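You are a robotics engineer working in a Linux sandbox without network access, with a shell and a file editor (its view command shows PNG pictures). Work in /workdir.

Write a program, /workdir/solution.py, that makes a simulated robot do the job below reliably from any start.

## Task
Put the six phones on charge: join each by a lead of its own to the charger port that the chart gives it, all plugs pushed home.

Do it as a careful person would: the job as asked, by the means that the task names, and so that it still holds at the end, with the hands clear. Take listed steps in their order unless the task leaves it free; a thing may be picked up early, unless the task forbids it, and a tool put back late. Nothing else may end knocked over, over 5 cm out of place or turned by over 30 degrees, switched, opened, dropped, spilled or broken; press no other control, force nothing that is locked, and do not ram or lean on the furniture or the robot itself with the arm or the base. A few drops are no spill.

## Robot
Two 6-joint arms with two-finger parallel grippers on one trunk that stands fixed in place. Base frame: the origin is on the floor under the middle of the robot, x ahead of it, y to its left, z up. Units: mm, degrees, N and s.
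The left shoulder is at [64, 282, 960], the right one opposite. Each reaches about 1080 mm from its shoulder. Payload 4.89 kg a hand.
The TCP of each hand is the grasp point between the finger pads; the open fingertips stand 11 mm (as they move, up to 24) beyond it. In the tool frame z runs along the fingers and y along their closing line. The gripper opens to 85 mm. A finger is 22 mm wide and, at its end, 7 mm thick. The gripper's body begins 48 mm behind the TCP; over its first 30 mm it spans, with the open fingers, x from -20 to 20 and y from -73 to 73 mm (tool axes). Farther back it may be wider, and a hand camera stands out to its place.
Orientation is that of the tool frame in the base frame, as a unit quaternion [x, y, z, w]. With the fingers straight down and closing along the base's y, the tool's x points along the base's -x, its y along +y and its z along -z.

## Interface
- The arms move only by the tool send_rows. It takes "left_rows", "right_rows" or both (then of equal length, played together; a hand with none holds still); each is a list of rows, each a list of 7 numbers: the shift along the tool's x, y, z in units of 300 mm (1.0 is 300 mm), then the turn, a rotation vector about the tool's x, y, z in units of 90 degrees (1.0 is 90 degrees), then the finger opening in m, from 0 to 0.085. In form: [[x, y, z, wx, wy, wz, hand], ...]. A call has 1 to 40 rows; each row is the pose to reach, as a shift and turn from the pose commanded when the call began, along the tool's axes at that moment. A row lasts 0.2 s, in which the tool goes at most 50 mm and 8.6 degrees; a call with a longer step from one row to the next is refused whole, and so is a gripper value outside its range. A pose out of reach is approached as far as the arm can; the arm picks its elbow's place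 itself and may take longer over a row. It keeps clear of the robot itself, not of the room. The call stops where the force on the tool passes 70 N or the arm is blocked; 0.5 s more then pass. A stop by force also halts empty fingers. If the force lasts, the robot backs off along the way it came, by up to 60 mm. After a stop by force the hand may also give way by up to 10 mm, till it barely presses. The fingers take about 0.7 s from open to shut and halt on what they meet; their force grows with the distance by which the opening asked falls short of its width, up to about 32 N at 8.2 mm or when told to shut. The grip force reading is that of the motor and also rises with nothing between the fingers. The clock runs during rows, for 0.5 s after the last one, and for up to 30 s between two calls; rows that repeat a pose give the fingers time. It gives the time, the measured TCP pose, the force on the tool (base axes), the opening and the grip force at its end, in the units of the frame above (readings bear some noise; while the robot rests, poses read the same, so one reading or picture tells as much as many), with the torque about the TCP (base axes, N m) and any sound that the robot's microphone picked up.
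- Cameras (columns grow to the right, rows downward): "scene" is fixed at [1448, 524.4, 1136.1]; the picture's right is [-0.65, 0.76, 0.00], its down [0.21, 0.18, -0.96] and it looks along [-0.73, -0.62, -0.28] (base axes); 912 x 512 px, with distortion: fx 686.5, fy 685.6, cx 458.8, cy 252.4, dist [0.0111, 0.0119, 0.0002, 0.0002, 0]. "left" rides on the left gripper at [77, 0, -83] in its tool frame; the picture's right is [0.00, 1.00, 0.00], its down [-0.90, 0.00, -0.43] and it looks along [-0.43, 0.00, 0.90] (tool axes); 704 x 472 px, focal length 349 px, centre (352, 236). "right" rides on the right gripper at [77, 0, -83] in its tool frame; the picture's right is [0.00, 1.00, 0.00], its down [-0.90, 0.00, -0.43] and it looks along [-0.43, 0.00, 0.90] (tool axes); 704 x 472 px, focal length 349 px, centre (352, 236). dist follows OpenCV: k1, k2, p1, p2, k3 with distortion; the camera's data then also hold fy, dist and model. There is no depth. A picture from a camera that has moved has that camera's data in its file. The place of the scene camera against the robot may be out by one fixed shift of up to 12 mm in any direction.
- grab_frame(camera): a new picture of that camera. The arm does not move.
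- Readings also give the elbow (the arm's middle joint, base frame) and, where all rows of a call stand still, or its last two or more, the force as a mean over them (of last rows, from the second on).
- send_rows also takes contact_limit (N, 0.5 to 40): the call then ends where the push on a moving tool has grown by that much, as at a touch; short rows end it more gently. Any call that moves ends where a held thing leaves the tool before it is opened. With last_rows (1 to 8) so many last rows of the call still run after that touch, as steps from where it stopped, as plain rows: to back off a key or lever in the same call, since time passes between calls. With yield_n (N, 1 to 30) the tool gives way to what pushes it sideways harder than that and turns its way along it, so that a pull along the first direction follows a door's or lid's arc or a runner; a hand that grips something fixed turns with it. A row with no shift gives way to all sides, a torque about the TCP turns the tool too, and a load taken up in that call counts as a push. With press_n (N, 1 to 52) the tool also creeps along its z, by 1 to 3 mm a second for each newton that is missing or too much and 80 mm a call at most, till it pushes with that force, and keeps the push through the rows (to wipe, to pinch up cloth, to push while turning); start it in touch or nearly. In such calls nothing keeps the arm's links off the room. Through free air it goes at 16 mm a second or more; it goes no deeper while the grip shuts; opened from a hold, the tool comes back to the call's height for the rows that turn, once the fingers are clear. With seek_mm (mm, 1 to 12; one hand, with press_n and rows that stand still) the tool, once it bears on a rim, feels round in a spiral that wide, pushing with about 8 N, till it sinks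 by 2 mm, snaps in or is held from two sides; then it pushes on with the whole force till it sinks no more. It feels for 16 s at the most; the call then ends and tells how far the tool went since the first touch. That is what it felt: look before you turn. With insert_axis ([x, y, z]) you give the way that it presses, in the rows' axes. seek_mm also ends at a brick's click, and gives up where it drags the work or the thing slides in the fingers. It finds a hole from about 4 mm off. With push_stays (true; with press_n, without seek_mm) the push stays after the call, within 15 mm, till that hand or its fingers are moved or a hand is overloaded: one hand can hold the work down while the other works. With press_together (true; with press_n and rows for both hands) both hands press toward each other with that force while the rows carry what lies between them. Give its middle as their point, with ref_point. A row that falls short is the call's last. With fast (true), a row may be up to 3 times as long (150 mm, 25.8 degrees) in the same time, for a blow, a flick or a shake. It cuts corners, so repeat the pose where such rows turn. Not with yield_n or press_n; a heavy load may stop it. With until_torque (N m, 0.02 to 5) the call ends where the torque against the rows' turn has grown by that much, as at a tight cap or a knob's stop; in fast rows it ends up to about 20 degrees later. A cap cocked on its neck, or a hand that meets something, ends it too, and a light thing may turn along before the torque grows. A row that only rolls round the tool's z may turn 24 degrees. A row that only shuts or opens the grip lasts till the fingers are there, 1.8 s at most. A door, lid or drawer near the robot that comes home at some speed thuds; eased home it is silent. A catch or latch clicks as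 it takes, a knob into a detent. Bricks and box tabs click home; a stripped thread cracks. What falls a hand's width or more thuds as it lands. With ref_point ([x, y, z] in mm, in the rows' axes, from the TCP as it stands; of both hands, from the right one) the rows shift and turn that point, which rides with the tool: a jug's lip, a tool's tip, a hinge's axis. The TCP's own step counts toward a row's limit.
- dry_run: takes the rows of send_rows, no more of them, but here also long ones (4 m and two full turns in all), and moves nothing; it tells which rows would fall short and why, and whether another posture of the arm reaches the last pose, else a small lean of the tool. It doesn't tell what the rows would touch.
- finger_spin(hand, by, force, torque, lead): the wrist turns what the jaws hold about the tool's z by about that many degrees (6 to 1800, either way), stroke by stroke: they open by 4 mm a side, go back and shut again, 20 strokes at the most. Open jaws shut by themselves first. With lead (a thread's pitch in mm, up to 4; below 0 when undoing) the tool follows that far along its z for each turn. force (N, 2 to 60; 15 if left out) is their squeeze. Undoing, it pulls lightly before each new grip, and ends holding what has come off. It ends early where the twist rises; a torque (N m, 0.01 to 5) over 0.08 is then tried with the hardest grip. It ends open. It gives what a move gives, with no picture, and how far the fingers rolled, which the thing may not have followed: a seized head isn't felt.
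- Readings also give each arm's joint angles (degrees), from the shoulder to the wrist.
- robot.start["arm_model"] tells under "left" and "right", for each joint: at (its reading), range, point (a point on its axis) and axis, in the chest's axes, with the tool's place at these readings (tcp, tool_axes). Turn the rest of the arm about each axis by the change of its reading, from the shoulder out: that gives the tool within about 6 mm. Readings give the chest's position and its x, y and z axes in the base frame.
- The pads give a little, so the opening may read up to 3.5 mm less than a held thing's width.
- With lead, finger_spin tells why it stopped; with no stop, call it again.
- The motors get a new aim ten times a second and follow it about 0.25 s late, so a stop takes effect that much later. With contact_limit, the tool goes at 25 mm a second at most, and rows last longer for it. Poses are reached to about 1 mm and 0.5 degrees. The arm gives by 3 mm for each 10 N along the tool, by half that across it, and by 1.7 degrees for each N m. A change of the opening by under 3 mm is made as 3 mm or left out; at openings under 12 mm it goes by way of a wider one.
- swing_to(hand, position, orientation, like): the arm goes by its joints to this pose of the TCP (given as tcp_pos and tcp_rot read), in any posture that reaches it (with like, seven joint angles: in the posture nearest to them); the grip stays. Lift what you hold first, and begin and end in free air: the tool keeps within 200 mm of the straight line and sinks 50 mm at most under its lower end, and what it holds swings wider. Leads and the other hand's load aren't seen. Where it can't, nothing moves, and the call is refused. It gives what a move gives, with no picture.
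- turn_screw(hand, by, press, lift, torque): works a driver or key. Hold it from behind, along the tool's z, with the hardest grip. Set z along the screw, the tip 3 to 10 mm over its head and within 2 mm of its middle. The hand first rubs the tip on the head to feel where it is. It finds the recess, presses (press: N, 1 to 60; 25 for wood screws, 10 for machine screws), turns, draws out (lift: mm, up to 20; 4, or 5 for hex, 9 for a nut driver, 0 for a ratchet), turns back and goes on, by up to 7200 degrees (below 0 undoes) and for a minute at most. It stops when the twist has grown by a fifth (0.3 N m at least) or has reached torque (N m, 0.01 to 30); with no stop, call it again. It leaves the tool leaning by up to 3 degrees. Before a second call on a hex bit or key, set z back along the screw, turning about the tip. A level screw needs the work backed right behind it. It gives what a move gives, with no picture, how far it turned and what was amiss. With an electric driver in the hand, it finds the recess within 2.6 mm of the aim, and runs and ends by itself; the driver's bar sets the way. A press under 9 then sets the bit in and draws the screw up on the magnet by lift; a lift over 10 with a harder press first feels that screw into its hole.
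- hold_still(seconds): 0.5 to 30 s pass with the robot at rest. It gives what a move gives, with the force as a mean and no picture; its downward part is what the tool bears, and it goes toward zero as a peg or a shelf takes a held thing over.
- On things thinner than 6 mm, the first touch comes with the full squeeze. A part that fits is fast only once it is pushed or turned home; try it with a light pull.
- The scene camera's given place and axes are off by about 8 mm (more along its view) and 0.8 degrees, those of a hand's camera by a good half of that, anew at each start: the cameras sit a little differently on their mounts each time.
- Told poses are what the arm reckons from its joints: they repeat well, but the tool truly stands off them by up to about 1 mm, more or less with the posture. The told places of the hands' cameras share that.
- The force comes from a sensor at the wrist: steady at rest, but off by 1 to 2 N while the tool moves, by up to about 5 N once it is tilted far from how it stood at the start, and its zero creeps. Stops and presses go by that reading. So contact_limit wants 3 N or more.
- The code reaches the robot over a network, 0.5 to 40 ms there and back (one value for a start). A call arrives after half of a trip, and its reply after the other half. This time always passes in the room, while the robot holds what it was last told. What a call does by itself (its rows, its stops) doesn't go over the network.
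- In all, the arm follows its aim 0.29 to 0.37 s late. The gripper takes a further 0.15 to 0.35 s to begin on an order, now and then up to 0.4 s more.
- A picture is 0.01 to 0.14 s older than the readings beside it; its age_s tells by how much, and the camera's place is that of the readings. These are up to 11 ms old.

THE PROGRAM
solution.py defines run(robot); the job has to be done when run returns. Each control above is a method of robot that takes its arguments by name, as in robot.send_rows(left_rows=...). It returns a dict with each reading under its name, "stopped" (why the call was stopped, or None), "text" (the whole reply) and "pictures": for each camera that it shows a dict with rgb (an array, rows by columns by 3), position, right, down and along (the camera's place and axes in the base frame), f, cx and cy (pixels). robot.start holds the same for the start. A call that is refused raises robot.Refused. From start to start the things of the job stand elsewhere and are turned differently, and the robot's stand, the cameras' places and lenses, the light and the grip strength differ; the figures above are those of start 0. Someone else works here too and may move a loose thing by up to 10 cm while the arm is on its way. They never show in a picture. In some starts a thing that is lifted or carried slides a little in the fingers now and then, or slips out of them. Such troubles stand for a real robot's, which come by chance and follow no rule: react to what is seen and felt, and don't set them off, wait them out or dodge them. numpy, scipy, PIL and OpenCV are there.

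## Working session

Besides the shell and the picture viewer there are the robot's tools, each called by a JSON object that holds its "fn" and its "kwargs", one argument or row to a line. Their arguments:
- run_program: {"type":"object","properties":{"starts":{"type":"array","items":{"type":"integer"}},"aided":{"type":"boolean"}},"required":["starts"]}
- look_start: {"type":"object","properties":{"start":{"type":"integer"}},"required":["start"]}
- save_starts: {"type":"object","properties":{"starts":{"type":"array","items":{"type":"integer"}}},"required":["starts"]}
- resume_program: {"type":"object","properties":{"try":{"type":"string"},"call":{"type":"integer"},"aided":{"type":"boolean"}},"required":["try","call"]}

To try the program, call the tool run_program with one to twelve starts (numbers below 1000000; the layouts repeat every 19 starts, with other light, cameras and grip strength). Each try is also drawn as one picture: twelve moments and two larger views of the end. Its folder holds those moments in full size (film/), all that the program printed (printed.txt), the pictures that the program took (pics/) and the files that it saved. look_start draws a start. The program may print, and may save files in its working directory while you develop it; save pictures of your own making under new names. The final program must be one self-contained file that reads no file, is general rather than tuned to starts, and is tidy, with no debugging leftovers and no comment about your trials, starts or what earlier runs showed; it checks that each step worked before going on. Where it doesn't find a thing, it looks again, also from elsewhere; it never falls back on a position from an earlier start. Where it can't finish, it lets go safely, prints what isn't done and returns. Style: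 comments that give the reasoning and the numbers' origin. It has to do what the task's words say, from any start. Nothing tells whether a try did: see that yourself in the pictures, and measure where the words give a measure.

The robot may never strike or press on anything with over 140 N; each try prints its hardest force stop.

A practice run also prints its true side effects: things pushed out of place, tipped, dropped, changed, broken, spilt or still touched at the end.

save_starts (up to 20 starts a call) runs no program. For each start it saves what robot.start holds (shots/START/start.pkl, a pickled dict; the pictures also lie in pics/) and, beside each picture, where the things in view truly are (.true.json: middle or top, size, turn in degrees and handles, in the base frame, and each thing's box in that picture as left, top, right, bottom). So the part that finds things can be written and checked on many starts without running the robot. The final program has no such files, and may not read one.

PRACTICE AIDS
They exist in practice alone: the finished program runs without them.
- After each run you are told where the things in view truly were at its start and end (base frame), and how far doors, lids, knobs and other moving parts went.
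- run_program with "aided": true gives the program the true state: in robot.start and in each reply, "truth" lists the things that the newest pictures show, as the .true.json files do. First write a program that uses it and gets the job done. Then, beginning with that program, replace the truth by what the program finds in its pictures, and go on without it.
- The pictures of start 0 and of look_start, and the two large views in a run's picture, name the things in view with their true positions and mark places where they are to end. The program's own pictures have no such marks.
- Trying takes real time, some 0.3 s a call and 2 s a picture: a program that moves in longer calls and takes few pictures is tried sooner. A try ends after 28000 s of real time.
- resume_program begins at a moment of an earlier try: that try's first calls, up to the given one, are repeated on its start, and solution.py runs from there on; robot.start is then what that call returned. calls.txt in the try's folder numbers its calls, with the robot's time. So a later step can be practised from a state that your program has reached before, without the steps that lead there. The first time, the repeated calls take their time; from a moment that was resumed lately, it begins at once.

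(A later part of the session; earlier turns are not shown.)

```bash
cd /workdir && ls && wc -l src/*.py
```

```text
__pycache__
dev
pics
runs
shots
solution.py
src
start0
tmp
   167 src/10_base.py
   112 src/20_camera.py
   132 src/30_station.py
   101 src/35_chart.py
   333 src/40_plugs.py
   146 src/50_survey.py
   645 src/60_skills.py
   415 src/70_job.py
  2051 total
```

```bash
cd /workdir && cat src/10_base.py src/20_camera.py
```

```text
"""Put six phones on charge: each by a lead of its own, to the port that the chart names.

The right hand does the work.  It first looks at the station from several sides, works out from
those pictures how its camera really sits on its mount, and measures the table, the ports and the
phones' sockets.  Then it takes the leads one by one, wide plug first, and looks afresh before
every grasp and every insertion.  Units are mm, degrees and N; places are in the base frame.
"""
import contextlib
import functools
import itertools

import cv2
import numpy as np
from scipy.optimize import least_squares, linear_sum_assignment
from scipy.spatial.transform import Rotation
import sys, time, pickle  #D
np.set_printoptions(suppress=True, precision=1, linewidth=200)  #D
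LOG = [None]  #D
def log(*a): print(*a, file=LOG[0])  #D

UP = np.array([0.0, 0.0, 1.0])

# The fingers, felt against the table: with a nearly shut grip their tips stand 24.8 mm beyond the
# TCP and are 22 mm wide and 5.8 mm thick.
FINGER_LENGTH, FINGER_WIDTH, FINGER_THICK = 24.8, 22.0, 5.8


class Trouble(Exception):
    """A step did not work; the message says what was seen or felt."""


def direction(heading):
    """The level unit vector at this angle from the base's x."""
    return np.array([np.cos(np.radians(heading)), np.sin(np.radians(heading)), 0.0])


def wrapped(angle):
    return (angle + 180.0) % 360.0 - 180.0


def hand_frame(heading, pitch=0.0, roll=0.0):
    """Tool axes with the fingers down and the camera's side of the hand toward `heading`.

    Pitch tilts the fingers toward the heading, roll tilts them to the right of it.  At the
    working heading of about 90 degrees, a positive roll thus points them away from the robot.
    """
    ahead = direction(heading)
    upright = np.column_stack([ahead, np.cross(ahead, UP), -UP])
    return upright @ Rotation.from_euler('XY', [-roll, pitch], degrees=True).as_matrix()


class Hand:
    """One arm, moved through poses given in the base frame."""

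    def __init__(self, robot, side):
        self.robot, self.side = robot, side
        self.read(robot.start)
        self.aim, self.aim_axes = self.pos, self.axes
        self.opening = min(self.gap, 85.0)
        chest = np.array(robot.start['chest position'])
        self.shoulder = chest + np.array(robot.start['arm_model'][side]['point'][0])
        self.snaps = 0  # how many plugs were heard to go home
        self.pops = []  # where the hand was when plugs were heard to come out
        self.pressed = False  # whether the last call ended under load

    def read(self, reply):
        self.pos = np.array(reply[self.side + '_tcp_pos'], float)
        self.axes = Rotation.from_quat(reply[self.side + '_tcp_rot']).as_matrix()
        self.force = np.array(reply[self.side + '_force'], float)
        self.gap = float(reply[self.side + '_finger_gap'])

    def forearm(self, pos, axes):
        """Both ends of the right forearm at this pose of the tool, or None if it is out of reach.

        From the arm model: the wrist's last axis lies 242 mm behind the TCP, the arm's plane
        passes 133.8 mm beside it, and a 100 mm link leads on to the forearm.  Upper arm and
        forearm are 425 and 392 mm long; 7 mm are kept in hand, as a straight arm cannot push.
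        The last joint cannot bring the hand's heading within 5 degrees of the arm's bearing.
        """
        wrist = pos - 242.0 * axes[:, 2] - self.shoulder
        bearing = np.arctan2(wrist[1], wrist[0]) - np.arcsin(133.8 / np.hypot(*wrist[:2]))
        outward = direction(np.degrees(bearing))
        link = np.array([-axes[2, 2], axes[:, 2] @ outward])
        out, up = np.array([wrist @ outward, wrist[2]]) - 100.0 * link / np.linalg.norm(link)
        span = np.hypot(out, up)
        twist = np.degrees(np.arctan2(axes[1, 0], axes[0, 0]) - bearing) % 360
        if span > 810.0 or not 10 < twist < 350:
            return None
        rise = np.arctan2(up, out) + np.arccos((425 ** 2 + span ** 2 - 392 ** 2) / (850 * span))
        return (self.shoulder + 425 * (np.cos(rise) * outward + np.sin(rise) * UP),
                self.shoulder + out * outward + up * UP)

    def leaned(self, pos, axes):
        """These axes, leaning away from the robot by as much as it takes to reach `pos`."""
        choices = Rotation.from_euler('y', -np.arange(0, 51, 2)[:, None], degrees=True).as_matrix() @ axes
        return next((choice for choice in choices if self.forearm(pos, choice) is not None), axes)

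    def send(self, rows, **options):
        """Play rows of (place, axes, opening); tell whether they ran to their end."""
        table = []
        for pos, axes, opening in rows:
            shift = self.aim_axes.T @ (pos - self.aim) / 300.0
            turn = Rotation.from_matrix(self.aim_axes.T @ axes).as_rotvec(degrees=True) / 90.0
            table.append([*map(float, shift), *map(float, turn), float(opening) / 1000.0])
        try:
            reply = self.robot.send_rows(**{self.side + '_rows': table}, **options)
        except self.robot.Refused as refusal:
            raise Trouble('a move was refused: %s' % refusal)
        self.read(reply)
        heard = ' '.join(line for line in reply['text'].splitlines() if line.startswith('heard'))
        self.snaps += heard.count('snap')
        self.pops += [self.pos] * heard.count('pop')
        self.aim, self.aim_axes, self.opening = rows[-1]
        log('   ', self.side[0], len(rows), 'aim', self.aim, 'at', self.pos, 'F', self.force, 'gap', self.gap, 't', reply['clock'], (reply['stopped'] or '')[:70], [l for l in reply['text'].splitlines() if l.startswith('heard')] or '')  #D
        # Rows count from the commanded pose.  After a stop or a press that is only known from the
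        # readings; otherwise it is nudged toward them, which evens out their 0.3 mm of scatter.
        lost, self.pressed = self.pressed, bool(reply['stopped']) or 'press_n' in options
        share = 1.0 if lost or self.pressed or np.linalg.norm(self.pos - self.aim) > 1 else 0.3
        error = Rotation.from_matrix(self.aim_axes.T @ self.axes).as_rotvec()
        self.aim = self.aim + share * (self.pos - self.aim)
        self.aim_axes = self.aim_axes @ Rotation.from_rotvec(share * error).as_matrix()
        return not reply['stopped']

    def travel(self, *legs, **options):
        """Go through the legs, each made by `leg`; tell whether no stop cut that short."""
        rows, pos, axes, opening = [], self.aim, self.aim_axes, self.opening
        for to, to_axes, to_opening, step, dwell in legs:
            to = pos if to is None else np.asarray(to, float)
            opening = opening if to_opening is None else to_opening
            turn = Rotation.from_matrix(axes.T @ (axes if to_axes is None else to_axes)).as_rotvec()
            count = int(max(1, np.ceil(np.linalg.norm(to - pos) / step),
                            np.ceil(np.degrees(np.linalg.norm(turn)) / min(8.0, 2 * step))))
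            for share in np.arange(1, count + 1) / count:
                rows.append((pos + share * (to - pos),
                             axes @ Rotation.from_rotvec(share * turn).as_matrix(), opening))
            rows += [rows[-1]] * dwell
            pos, axes = rows[-1][:2]
        return all(self.send(rows[first:first + 40], **options)
                   for first in range(0, len(rows), 40))

    def move(self, *legs, turning=False):
        """Like travel, through free air, where the last pose must be reached."""
        goal = [leg_[0] for leg_ in legs if leg_[0] is not None]
        if legs[0][1] is not None and not turning:
            self.turn_toward(legs[0][1])
        if not self.travel(*legs) or (goal and np.linalg.norm(self.pos - goal[-1]) > 4):
            raise Trouble('the %s hand was held up at %s' % (self.side, self.pos.round()))

    def turn_toward(self, axes):
        """Turn on the spot, so that the short way to these axes does not pass the wrist's limit."""
        outward = self.pos - self.shoulder
        bearing = np.degrees(np.arctan2(outward[1], outward[0]) - np.arcsin(133.8 / np.hypot(*outward[:2])))
        now, then = ((np.degrees(np.arctan2(frame[1, 0], frame[0, 0])) - bearing) % 360
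                     for frame in (self.axes, axes))
        if abs(then - now) > 150:
            self.move(leg(self.pos, self.leaned(self.pos, hand_frame(bearing + (now + then) / 2))), turning=True)

    def grip(self, opening):
        self.travel(leg(opening=opening))


def leg(pos=None, axes=None, opening=None, step=45.0, dwell=0):
    """A straight stretch: `step` mm (or twice as many degrees) a row, then `dwell` rows at rest,
    since the arm lags its aim by about two rows and would cut the corner.  What is not given stays
    as it is."""
    return pos, axes, opening, step, dwell


# --------------------------------------------------------------------------------- the camera

class View:
    """One picture of the hand camera; `mount` is the shared correction of that camera's place."""

    def __init__(self, picture, mount):
        self.rgb = np.ascontiguousarray(picture['rgb'][..., :3])
        left, _, right = np.linalg.svd(np.column_stack(
            [picture['right'], picture['down'], picture['along']]))
        self.told_axes, self.told_pos = left @ right, np.array(picture['position'], float)
        self.focal = picture['f']
        # The told centre counts from the picture's corner, OpenCV from the first pixel's middle.
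        self.centre = np.array([picture['cx'], picture['cy']]) - 0.5
        self.mount = mount

    @property
    def pos(self):
        return self.told_pos + self.told_axes @ self.mount[:3]

    @property
    def axes(self):
        return self.told_axes @ Rotation.from_rotvec(self.mount[3:]).as_matrix()

    def project(self, points):
        seen = (np.asarray(points, float) - self.pos) @ self.axes
        return self.focal * seen[..., :2] / np.maximum(seen[..., 2:], 1e-3) + self.centre

    def rays(self, pixels):
        flat = (np.asarray(pixels, float) - self.centre) / self.focal
        rays = np.concatenate([flat, np.ones_like(flat[..., :1])], -1) @ self.axes.T
        return rays / np.linalg.norm(rays, axis=-1, keepdims=True)

    def clear_of_fingers(self):
        """Mask of the pixels that the fingers cover at no opening (they begin at row 275)."""
        mask = np.full(self.rgb.shape[:2], 255, np.uint8)
        outline = [[0, 385], [120, 350], [180, 270], [524, 270], [584, 350], [704, 385],
                   [704, 472], [0, 472]]
        return cv2.fillPoly(mask, [np.array(outline)], 0)

    def clear_of_open_fingers(self):
        mask = self.clear_of_fingers()
        mask[:, 255:450] = 255
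        return mask

    def sample(self, points, image=None):
        """The picture (or a map made from it) as it shows on this grid of places."""
        image = self.rgb.astype(np.float32) if image is None else image
        return cv2.remap(image, self.project(points).astype(np.float32), None, cv2.INTER_LINEAR)


def grid(origin, across, along, columns, rows):
    """Places origin + column * across + row * along, as an array of rows by columns by 3."""
    return (np.asarray(origin, float) + np.asarray(columns)[None, :, None] * across
            + np.asarray(rows)[:, None, None] * along)


def tints(rgb):
    """Log brightness, blueness and greenness.  Shade changes only the first of them."""
    red, green, blue = np.moveaxis(np.log(np.asarray(rgb, np.float32) + 6.0), -1, 0)
    return np.stack([(red + green + blue) / 3, blue - red, green - (red + blue) / 2], -1)


def calibrate(views, mount):
    """Correct `mount` in place, and return the places of the features that it was fitted to.

    The camera sits several mm off its told place, but a plug must meet its port within 1 mm.
    Two sight lines to the same feature must cross; with the hand turned differently between the
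    pictures, that is true for only one shift and turn of the camera on its mount.
    """
    sift = cv2.SIFT_create(1500, 3, 0.012, 10, 1.6, True)
    features = [sift.detectAndCompute(cv2.cvtColor(view.rgb, cv2.COLOR_RGB2GRAY),
                                      view.clear_of_open_fingers()) for view in views]
    pairs = []
    for a, b in itertools.combinations(range(len(views)), 2):
        (points_a, marks_a), (points_b, marks_b) = features[a], features[b]
        if min(len(points_a), len(points_b)) >= 2:
            pairs += [[a, *points_a[best.queryIdx].pt, b, *points_b[best.trainIdx].pt]
                      for best, second in cv2.BFMatcher().knnMatch(marks_a, marks_b, k=2)
                      if best.distance < 0.78 * second.distance]
    pairs = np.array(pairs).reshape(-1, 6)

    def sight_lines(sightings):
        origins, rays = np.empty((len(sightings), 3)), np.empty((len(sightings), 3))
        for index, view in enumerate(views):
            own = sightings[:, 0] == index
            origins[own], rays[own] = view.pos, view.rays(sightings[own, 1:])
        return origins, rays

    def misses(trial, chosen):
        """By how many pixels each pair of sight lines fails to cross."""
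        mount[:] = trial
        (from_a, ray_a), (from_b, ray_b) = sight_lines(chosen[:, :3]), sight_lines(chosen[:, 3:])
        across_a, across_b = np.cross(from_b - from_a, ray_a), np.cross(from_b - from_a, ray_b)
        spread = np.sqrt((across_a ** 2 + across_b ** 2).sum(1)) + 1e-9
        return views[0].focal * (across_a * ray_b).sum(1) / spread

    # 8 mm and 1 degree on the mount can make 20 pixels; false matches drop out as the fit closes in.
    for limit in (20.0, 6.0, 2.5, 1.2):
        kept = pairs[abs(misses(mount.copy(), pairs)) < limit]
        if len(kept) < 60:
            raise Trouble('the pictures share too few features to calibrate the camera')
        mount[:] = least_squares(misses, mount.copy(), args=(kept,), loss='cauchy',
                                 f_scale=limit / 4, x_scale=[1, 1, 1, 0.003, 0.003, 0.003]).x
    log('calibration', len(pairs), len(kept), mount[:3], np.degrees(mount[3:]) * 10, 'median px %.2f' % np.median(abs(misses(mount.copy(), kept))))  #D
    (from_a, ray_a), (from_b, ray_b) = sight_lines(kept[:, :3]), sight_lines(kept[:, 3:])
    normal = np.cross(ray_a, ray_b)
    square = (normal ** 2).sum(1)
    depth = (np.cross(from_b - from_a, ray_b) * normal).sum(1) / (square + 1e-12)
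    # Sight lines less than 15 degrees apart tell little of the depth.
    return (from_a + depth[:, None] * ray_a)[square > np.sin(np.radians(15)) ** 2]
```

```bash
cd /workdir && cat src/30_station.py src/35_chart.py src/50_survey.py
```

```text
# -------------------------------------------------------------------------------- the station

# The furniture, measured with the calibrated camera.  Heights count from the table top, and
# "ahead" from the line of the phones' front ends toward the leads.
PHONE_PITCH, PHONE_WIDTH, PHONE_LENGTH, PHONE_TOP = 78.0, 66.5, 146.0, 75.0
SOCKET_SIZE, SOCKET_HEIGHT = (9.6, 3.8), 70.0
PORT_PITCH, PORT_SIZE, PORT_HEIGHT = 48.0, (13.4, 5.6), 27.0
CHARGER_AHEAD, CHARGER_LENGTH, CHARGER_TOP = 48.0, 298.0, 44.0
AXIS_DROP = 0.9  # a seated plug bears no load this far under the middle of the dark opening
USUAL_TABLE = 740.0  # a work table's height: for the first rough look, until it is measured


def wood_tint(tint):
    """The commonest tint among these pixels: that of the table, which fills most of them."""
    tint = tint.reshape(-1, 3)
    wood = np.median(tint, 0)
    for reach in (0.3, 0.15, 0.1):
        near = np.hypot(*(tint[:, 1:] - wood[1:]).T) < reach
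        wood = np.median(tint[near], 0) if near.any() else wood
    return wood


def find_rack(view, table):
    """Middle of the phones' front line and the heading in which their sockets face, or None.

    Seen from above, the rack is a comb: six bars that are not wood, with wood between them.
    """
    step = 2.0
    below = np.append(view.pos[:2], table + PHONE_TOP)
    columns, rows = np.arange(-400, 400, step), np.arange(-400, 160, step)
    comb = np.zeros((int(PHONE_LENGTH / step) + 7, int(6 * PHONE_PITCH / step) + 1), np.float32)
    across = (np.arange(comb.shape[1]) * step) % PHONE_PITCH - PHONE_PITCH / 2
    bars = abs(across) < PHONE_WIDTH / 2
    comb[3:-4, bars] = 1
    comb = np.where(comb > 0, 1 / comb.sum(), -1 / (comb == 0).sum()).astype(np.float32)
    best = (0.25, None)  # a rack in plain view scores over 0.5
    wood = None
    for heading in np.arange(70.0, 110.5, 1.0):
        places = grid(below, direction(heading - 90), direction(heading), columns, rows)
        seen = view.sample(places, view.clear_of_open_fingers()) > 250
        tint = tints(view.sample(places))
        wood = wood_tint(tint[seen]) if wood is None else wood
        foreign = np.clip(np.hypot(*np.moveaxis(tint[..., 1:] - wood[1:], -1, 0)) / 0.3, 0, 1)
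        scores = cv2.matchTemplate(np.where(seen, foreign, 0.5).astype(np.float32), comb,
                                   cv2.TM_CCORR)
        _, score, _, (column, row) = cv2.minMaxLoc(scores)
        if score > best[0]:
            best = (score, (places[row + comb.shape[0] - 4, column + comb.shape[1] // 2], heading))
    log('rack', best)  #D
    return best[1]


def find_hole(views, guess, heading, size, reach):
    """Middle of the dark opening of this size on an upright face near `guess`, and its contrast.

    Each picture is laid onto trial faces.  Only on the true one do they all show, at the same
    place, a box that is darker than each of its four borders.  `reach` bounds the search across,
    ahead and up.
    """
    step, border = 0.25, 1.5
    across, ahead = direction(heading - 90), direction(heading)
    width, height, rim = (int(round(length / step)) | 1 for length in (*size, border))
    aside, above = (width + rim) // 2, (height + rim) // 2
    pad_x, pad_z = aside + rim, above + rim
    columns = np.arange(-int(reach[0] / step) - pad_x, int(reach[0] / step) + pad_x + 1) * step
    rows = np.arange(-int(reach[2] / step) - pad_z, int(reach[2] / step) + pad_z + 1) * step
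    maps = [np.log(view.rgb.max(2).astype(np.float32) + 4) for view in views]
    best = (guess, 0.0)
    for depth in np.arange(-reach[1], reach[1] + step, step):
        places = grid(guess + depth * ahead, across, UP, columns, rows)
        total = 0
        for view, brightness in zip(views, maps):
            face = view.sample(places, brightness)
            box, upright, level = (cv2.blur(face, shape) for shape in
                                   ((width, height), (rim, height), (width, rim)))
            borders = np.array([np.roll(upright, aside, 1), np.roll(upright, -aside, 1),
                                np.roll(level, above, 0), np.roll(level, -above, 0)])
            total = total + (borders.mean(0) + borders.min(0)) / 2 - box
        total = total[pad_z:-pad_z, pad_x:-pad_x] / len(views)
        _, contrast, _, (column, row) = cv2.minMaxLoc(total)
        if contrast > best[1]:
            best = (places[row + pad_z, column + pad_x], contrast)
    return best


def good_views(views, point, heading):
    """Those of the views that show an opening here from near by and from its front."""
    chosen = []
    for view in views:
        sight = view.pos - point
        column, row = view.project(point).round().astype(int)
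        rows, columns = view.rgb.shape[:2]
        if (np.linalg.norm(sight) < 290 and sight @ direction(heading) > 0.4 * np.linalg.norm(sight)
                and 25 < column < columns - 25 and 15 < row < rows - 15
                and view.clear_of_open_fingers()[row + 5, column]):
            chosen.append(view)
    return chosen


class Station:
    """Charger and rack.  The origin is on the table, under the middle of the charger's face."""

    def __init__(self, origin, heading):
        self.origin, self.heading = np.asarray(origin, float), heading
        self.across, self.ahead = direction(heading - 90), direction(heading)
        self.cast = 1.0  # red over blue of a white thing in this camera's pictures

    @property
    def table(self):
        return self.origin[2]

    def at(self, across, ahead, height=0.0):
        return self.origin + across * self.across + ahead * self.ahead + height * UP

    def local(self, points):
        return (np.asarray(points) - self.origin) @ np.column_stack([self.across, self.ahead, UP])

    def holds(self, points, margin=0.0):
        """Which of the points lie within `margin` of the charger, or of the rack with its phones.
        The shelf stands out 5 mm from under the phones, and 13 mm beside them."""
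        across, ahead, height = np.moveaxis(self.local(points), -1, 0)
        return (((abs(across) < CHARGER_LENGTH / 2 + margin) & (ahead < margin)
                 & (height < CHARGER_TOP + margin))
                | ((abs(across) < 3 * PHONE_PITCH + 7 + margin) & (ahead < 5 - CHARGER_AHEAD + margin)
                   & (height < PHONE_TOP + margin)))

    def hides(self, eye, places):
        """Which of these places on the table the furniture hides from that eye."""
        rise = (eye - places) / (eye[2] - places[..., 2:])
        return np.any([self.holds(places + height * rise, 2.0) for height in (0, 20, 39, 55, 71)], 0)



# ---------------------------------------------------------------------------------- the chart

class Chart:
    """The board behind the rack, as the plane that most of the features there lie in."""

    SWATCH, ROW_PITCHES = (66.0, 28.0), (36.0, 48.0)  # its fields as measured, some 42 mm apart
    MARGINS = (236.0, 76.0)  # from the middle of the first field to the near edge and to the top

    def __init__(self, features, station):
        across, ahead, height = station.local(features).T
        behind = -ahead - CHARGER_AHEAD - PHONE_LENGTH
        points = features[(abs(across) < 400) & (behind > 15) & (behind < 400) & (height > PHONE_TOP)]
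        if len(points) < 15:
            raise Trouble('no chart is seen behind the rack')
        trios = points[np.random.default_rng(0).integers(len(points), size=(400, 3))]
        normals = np.cross(trios[:, 1] - trios[:, 0], trios[:, 2] - trios[:, 0])
        normals /= np.linalg.norm(normals, axis=1, keepdims=True) + 1e-9
        fitting = abs(((points - trios[:, :1]) * normals[:, None]).sum(2)) < 3.0
        facing = abs(normals @ station.ahead) > 0.7
        points = points[fitting[np.argmax(fitting.sum(1) * facing)]]
        self.middle = points.mean(0)
        normal = np.linalg.svd(points - self.middle, full_matrices=False)[2][2]
        self.normal = normal * np.sign(normal @ station.ahead)
        self.across = np.cross(self.normal, UP) / np.linalg.norm(np.cross(self.normal, UP))
        self.down = np.cross(self.normal, self.across)
        self.corner = None  # at the top of the edge next to the robot; found by `read`
        log('chart', len(points), self.middle, self.normal * 100, points.min(0), points.max(0))  #D

    def clears(self, elbow, wrist):
        """Whether a forearm keeps off the board.  Its tube is 76 mm thick, and the housing of the
        wrist's first joint stands out by up to 70 mm; 10 mm are added for errors."""
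        beyond = np.linspace(elbow, wrist, 40) - self.corner
        outside = np.maximum(-beyond @ np.column_stack([self.across, self.down]), 0)
        apart = np.hypot(np.maximum(beyond @ self.normal, 0), np.linalg.norm(outside, axis=1))
        return apart.min() > 48 and apart[-1] > 80

    def read(self, view, phones):
        """For each row from the top the phone whose colour it shows, and the paper's colour.

        `phones` holds the phones' colours.  None is returned unless this picture shows six even
        fields, one under the other, of which each is clearly like one of the phones.
        """
        step = 2.0
        span = np.arange(-300, 300, step)
        places = grid(self.middle, self.across, self.down, span, span)
        rgb = view.sample(places)
        seen = view.sample(places, view.clear_of_open_fingers()) > 250
        near = rgb[seen & (np.linalg.norm(places - self.middle, axis=2) < 80)]
        if len(near) < 200:
            return None
        paper = np.median(near[near.min(1) > np.median(near.min(1))], 0)
        hue = (tints(rgb) - tints(paper))[..., 1:]
        coloured = (np.clip(np.linalg.norm(hue, axis=2) / 0.3, 0, 1) * seen).astype(np.float32)
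        width, height = (int(length / step) for length in self.SWATCH)
        columns = []
        for pitch in np.arange(*self.ROW_PITCHES):
            tops = 3 + (np.arange(6) * pitch / step).round().astype(int)
            comb = np.zeros((tops[-1] + height + 3, width + 8), np.float32)
            for top in tops:
                comb[top:top + height, 4:-4] = 1
            comb = np.where(comb > 0, 1 / comb.sum(), -1 / (comb == 0).sum()).astype(np.float32)
            scores = cv2.matchTemplate(coloured, comb, cv2.TM_CCORR)
            peaks = np.argwhere((scores == cv2.dilate(scores, np.ones((15, 15)))) & (scores > 0.3))
            columns += [(scores[row, column], [
                np.s_[row + top + 3:row + top + height - 3, column + 9:column + width - 1]
                for top in tops]) for row, column in peaks]
        phone_hues = (tints(phones) - tints(paper))[:, 1:]
        bright = rgb.max(2)
        for _, boxes in sorted(columns, key=lambda column: -column[0]):
            if all(seen[box].mean() > 0.9 and bright[box].std() < 0.15 * bright[box].mean()
                   for box in boxes):
                hues = np.array([np.median(hue[box], (0, 1)) for box in boxes])
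                unlike = np.linalg.norm(hues[:, None] - phone_hues[None], axis=2)
                order = unlike.argmin(1)
                log('chart rows', _, (boxes[5][0].start - boxes[0][0].start) * 0.4, order, unlike[range(6), order] * 10, np.sort(unlike, 1)[:, 1] * 10, paper)  #D
                if len(set(order)) == 6:
                    self.corner = (places[boxes[0]].mean((0, 1)) - self.MARGINS[0] * self.across
                                   - self.MARGINS[1] * self.down)
                    return order, paper
        return None


def phone_colours(view, station):
    """The colours of the phones' backs, from the robot's side of the rack outward."""
    return np.array([np.median(view.sample(grid(
        station.at((slot - 2.5) * PHONE_PITCH, -CHARGER_AHEAD, PHONE_TOP), station.across,
        -station.ahead, np.arange(-20, 21, 2), np.arange(15, 70, 2))), (0, 1)) for slot in range(6)])


def first_port_is_nearest(view, station):
    """Whether the numbers on the charger's top rise away from the robot.  Half way up, a 1 is
    only a stem, with less than half the ink of a 6."""
    inks = []
    for slot in (0, 5):
        label = view.sample(grid(station.at((slot - 2.5) * PORT_PITCH, 0, CHARGER_TOP), station.across,
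                                 -station.ahead, np.arange(-16, 16, 0.5), np.arange(11, 20, 0.5)))
        inks.append((label.mean(2) < 0.6 * np.percentile(label.mean(2), 80)).mean())
    log('inks', np.array(inks) * 100)  #D
    return inks[0] < inks[1]


# --------------------------------------------------------------------------------- the survey

class Hole:
    """A port or a phone's socket: the middle of its opening, and the kind of plug that it takes."""

    def __init__(self, name, kind, place):
        self.name, self.kind, self.place = name, kind, place
        self.partner = None  # the hole that the chart joins it to
        self.end = None  # the end of a lead that sits in it
        self.misses = 0  # how often a plug has not gone in since the hole was measured


class Surveyor:
    """Looks at the workplace with the right hand's camera, and keeps what it has measured."""

    def __init__(self, robot):
        self.robot, self.hand = robot, Hand(robot, 'right')
        self.mount = np.zeros(6)
        self.station = self.chart = None
        self.holes = []

    def look_from(self, pos, heading, pitch=0.0, roll=0.0):
        # The rows at rest let the fingers open and the arm stand still before the picture.
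        dwell = 1 if self.hand.opening > 80 else 3
        self.hand.move(leg(pos, self.hand.leaned(pos, hand_frame(heading, pitch, roll)), 85, dwell=dwell))
        return self.picture()

    def picture(self):
        reply = self.robot.grab_frame(camera='right')
        self.truth = reply.get('truth') or []  #D
        log('  picture', self.robot.n)  #D
        return View(reply['pictures']['right'], self.mount)

    def look_around(self, stands):
        """Pictures from stands given as across, ahead, height, turn, pitch and roll."""
        return [self.look_from(self.station.at(*stand[:3]), self.station.heading + stand[3], *stand[4:])
                for stand in stands]

    def find_station(self):
        """Find the rack from above, 350 mm over the table, and return that picture."""
        # The left hand makes room.  The right one turns close to the trunk, away from the board.
        Hand(self.robot, 'left').move(leg([520, 460, 1100]))
        self.hand.move(leg([min(self.hand.pos[0], 540), self.hand.pos[1], 1100]),
                       leg([560, -130, 1100], hand_frame(135)))
        for x, y in ((780, -130), (760, -30), (700, 100)):
            view = self.look_from(np.array([x, y, 1090.0]), 90, -10)
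            if self.place_station(view):
                return view
        raise Trouble('the rack with the phones is not to be seen')

    def place_station(self, view):
        rack = find_rack(view, USUAL_TABLE)
        if rack:
            middle, heading = rack
            self.station = Station(middle + CHARGER_AHEAD * direction(heading) - PHONE_TOP * UP, heading)
        return bool(rack)

    def measure_ports(self, views):
        """Set the station by the row of its six ports."""
        station = self.station
        offsets = (np.arange(6) - 2.5) * PORT_PITCH
        guesses = [station.at(offset, 0, PORT_HEIGHT) for offset in offsets]
        found = [find_hole(good_views(views, guess, station.heading), guess, station.heading,
                           PORT_SIZE, (6, 7, 5)) for guess in guesses]
        log('ports', [(station.local(place), round(contrast, 2)) for place, contrast in found])  #D
        clear = np.array([contrast > 0.35 for _, contrast in found])
        if clear.sum() < 4:
            raise Trouble("the charger's ports are not clearly seen")
        places = np.array([place for place, _ in found])[clear]
        run, middle = np.polyfit(offsets[clear], places, 1)
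        self.station = Station(middle - PORT_HEIGHT * UP, np.degrees(np.arctan2(run[1], run[0])) + 90)
        log('station', self.station.origin, self.station.heading)  #D

    def measure_socket(self, views, guess):
        """The phones lie loose, so each socket is sought by itself, at the shelf's height."""
        station = self.station
        place, contrast = find_hole(good_views(views, guess, station.heading), guess, station.heading,
                                    SOCKET_SIZE, (12, 6, 0))
        log('socket', station.local(place), round(contrast, 2))  #D
        return place if contrast > 0.2 else None

    def measure_again(self, socket):
        """A phone may have been nudged since the survey."""
        across = self.station.local(socket.place)[0]
        views = self.look_around([(min(across, 115) + aside, -10, 135, 0, -35, 0) for aside in (-70, 0)])
        place = self.measure_socket(views, socket.place + AXIS_DROP * UP)
        if place is not None:
            socket.place[:2] = place[:2]

    def feel_height(self):
        """Touch the charger's top between two numbers: the hand's own reckoning of heights is up
        to 1 mm off, and the fingers have to stop just short of the table."""
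        station, hand = self.station, self.hand
        top = station.at(0, -18, CHARGER_TOP + FINGER_LENGTH)
        hand.move(leg(top + 60 * UP, hand_frame(station.heading), 0, dwell=2), leg(top + 5 * UP, dwell=2))
        if hand.travel(leg(top - 5 * UP, step=1.5), contact_limit=4):
            raise Trouble("the charger's top is not where it was seen")
        log('felt', hand.pos[2] - top[2])  #D
        station.origin[2] += hand.pos[2] - top[2]
        hand.move(leg(top + 60 * UP))

    def read_chart(self, views, phones):
        """The phones' places in the rack in the order of the chart's rows."""
        for stand in ((20, 0, 240, 0, -45, 0), (90, 0, 240, 0, -45, 0), (-60, 0, 240, 0, -45, 0), None):
            for view in views:
                reading = self.chart.read(view, phones)
                if reading:
                    order, paper = reading
                    self.station.cast = paper[0] / paper[2]
                    return order
            views = self.look_around([stand] if stand else [])
        raise Trouble('the chart cannot be read')

    def survey(self):
        """Measure the station's holes, and pair them as the chart says."""
        above = self.find_station()
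        # The hand is turned about each of its axes for the calibration; the lower stands face
        # the openings, and two of the others the chart.
        views = [above] + self.look_around([
            (70, 0, 210, 45, 0, 15), (50, 0, 230, 5, -45, 0), (-70, 0, 230, 20, -45, 0),
            (-100, 20, 200, -40, 0, -15), (-120, -10, 122, 0, -35, 0), (0, -10, 122, 0, -35, 0),
            (115, -10, 125, 0, -35, 0)])
        features = calibrate(views, self.mount)
        self.place_station(above)
        self.measure_ports(views)
        station = self.station
        self.chart = Chart(features, station)
        phones = phone_colours(above, station)
        sockets = []
        for slot in range(6):
            guess = station.at((slot - 2.5) * PHONE_PITCH, -CHARGER_AHEAD, SOCKET_HEIGHT)
            place = self.measure_socket(views, guess)
            sockets.append(Hole('phone %d in the rack' % (slot + 1), SMALL, guess if place is None else place))
        order = self.read_chart(views[2:4], phones)
        self.feel_height()
        for socket in sockets:
            socket.place[2] = station.table + SOCKET_HEIGHT - AXIS_DROP
        slots = range(6) if first_port_is_nearest(above, station) else range(5, -1, -1)
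        ports = [Hole('port %d' % (row + 1), WIDE, station.at((slot - 2.5) * PORT_PITCH, 0, PORT_HEIGHT - AXIS_DROP))
                 for row, slot in enumerate(slots)]
        # The chart lists the ports from 1 to 6, top down.
        for port, slot in zip(ports, order):
            port.partner, sockets[slot].partner = sockets[slot], port
        self.holes = ports + sockets
```

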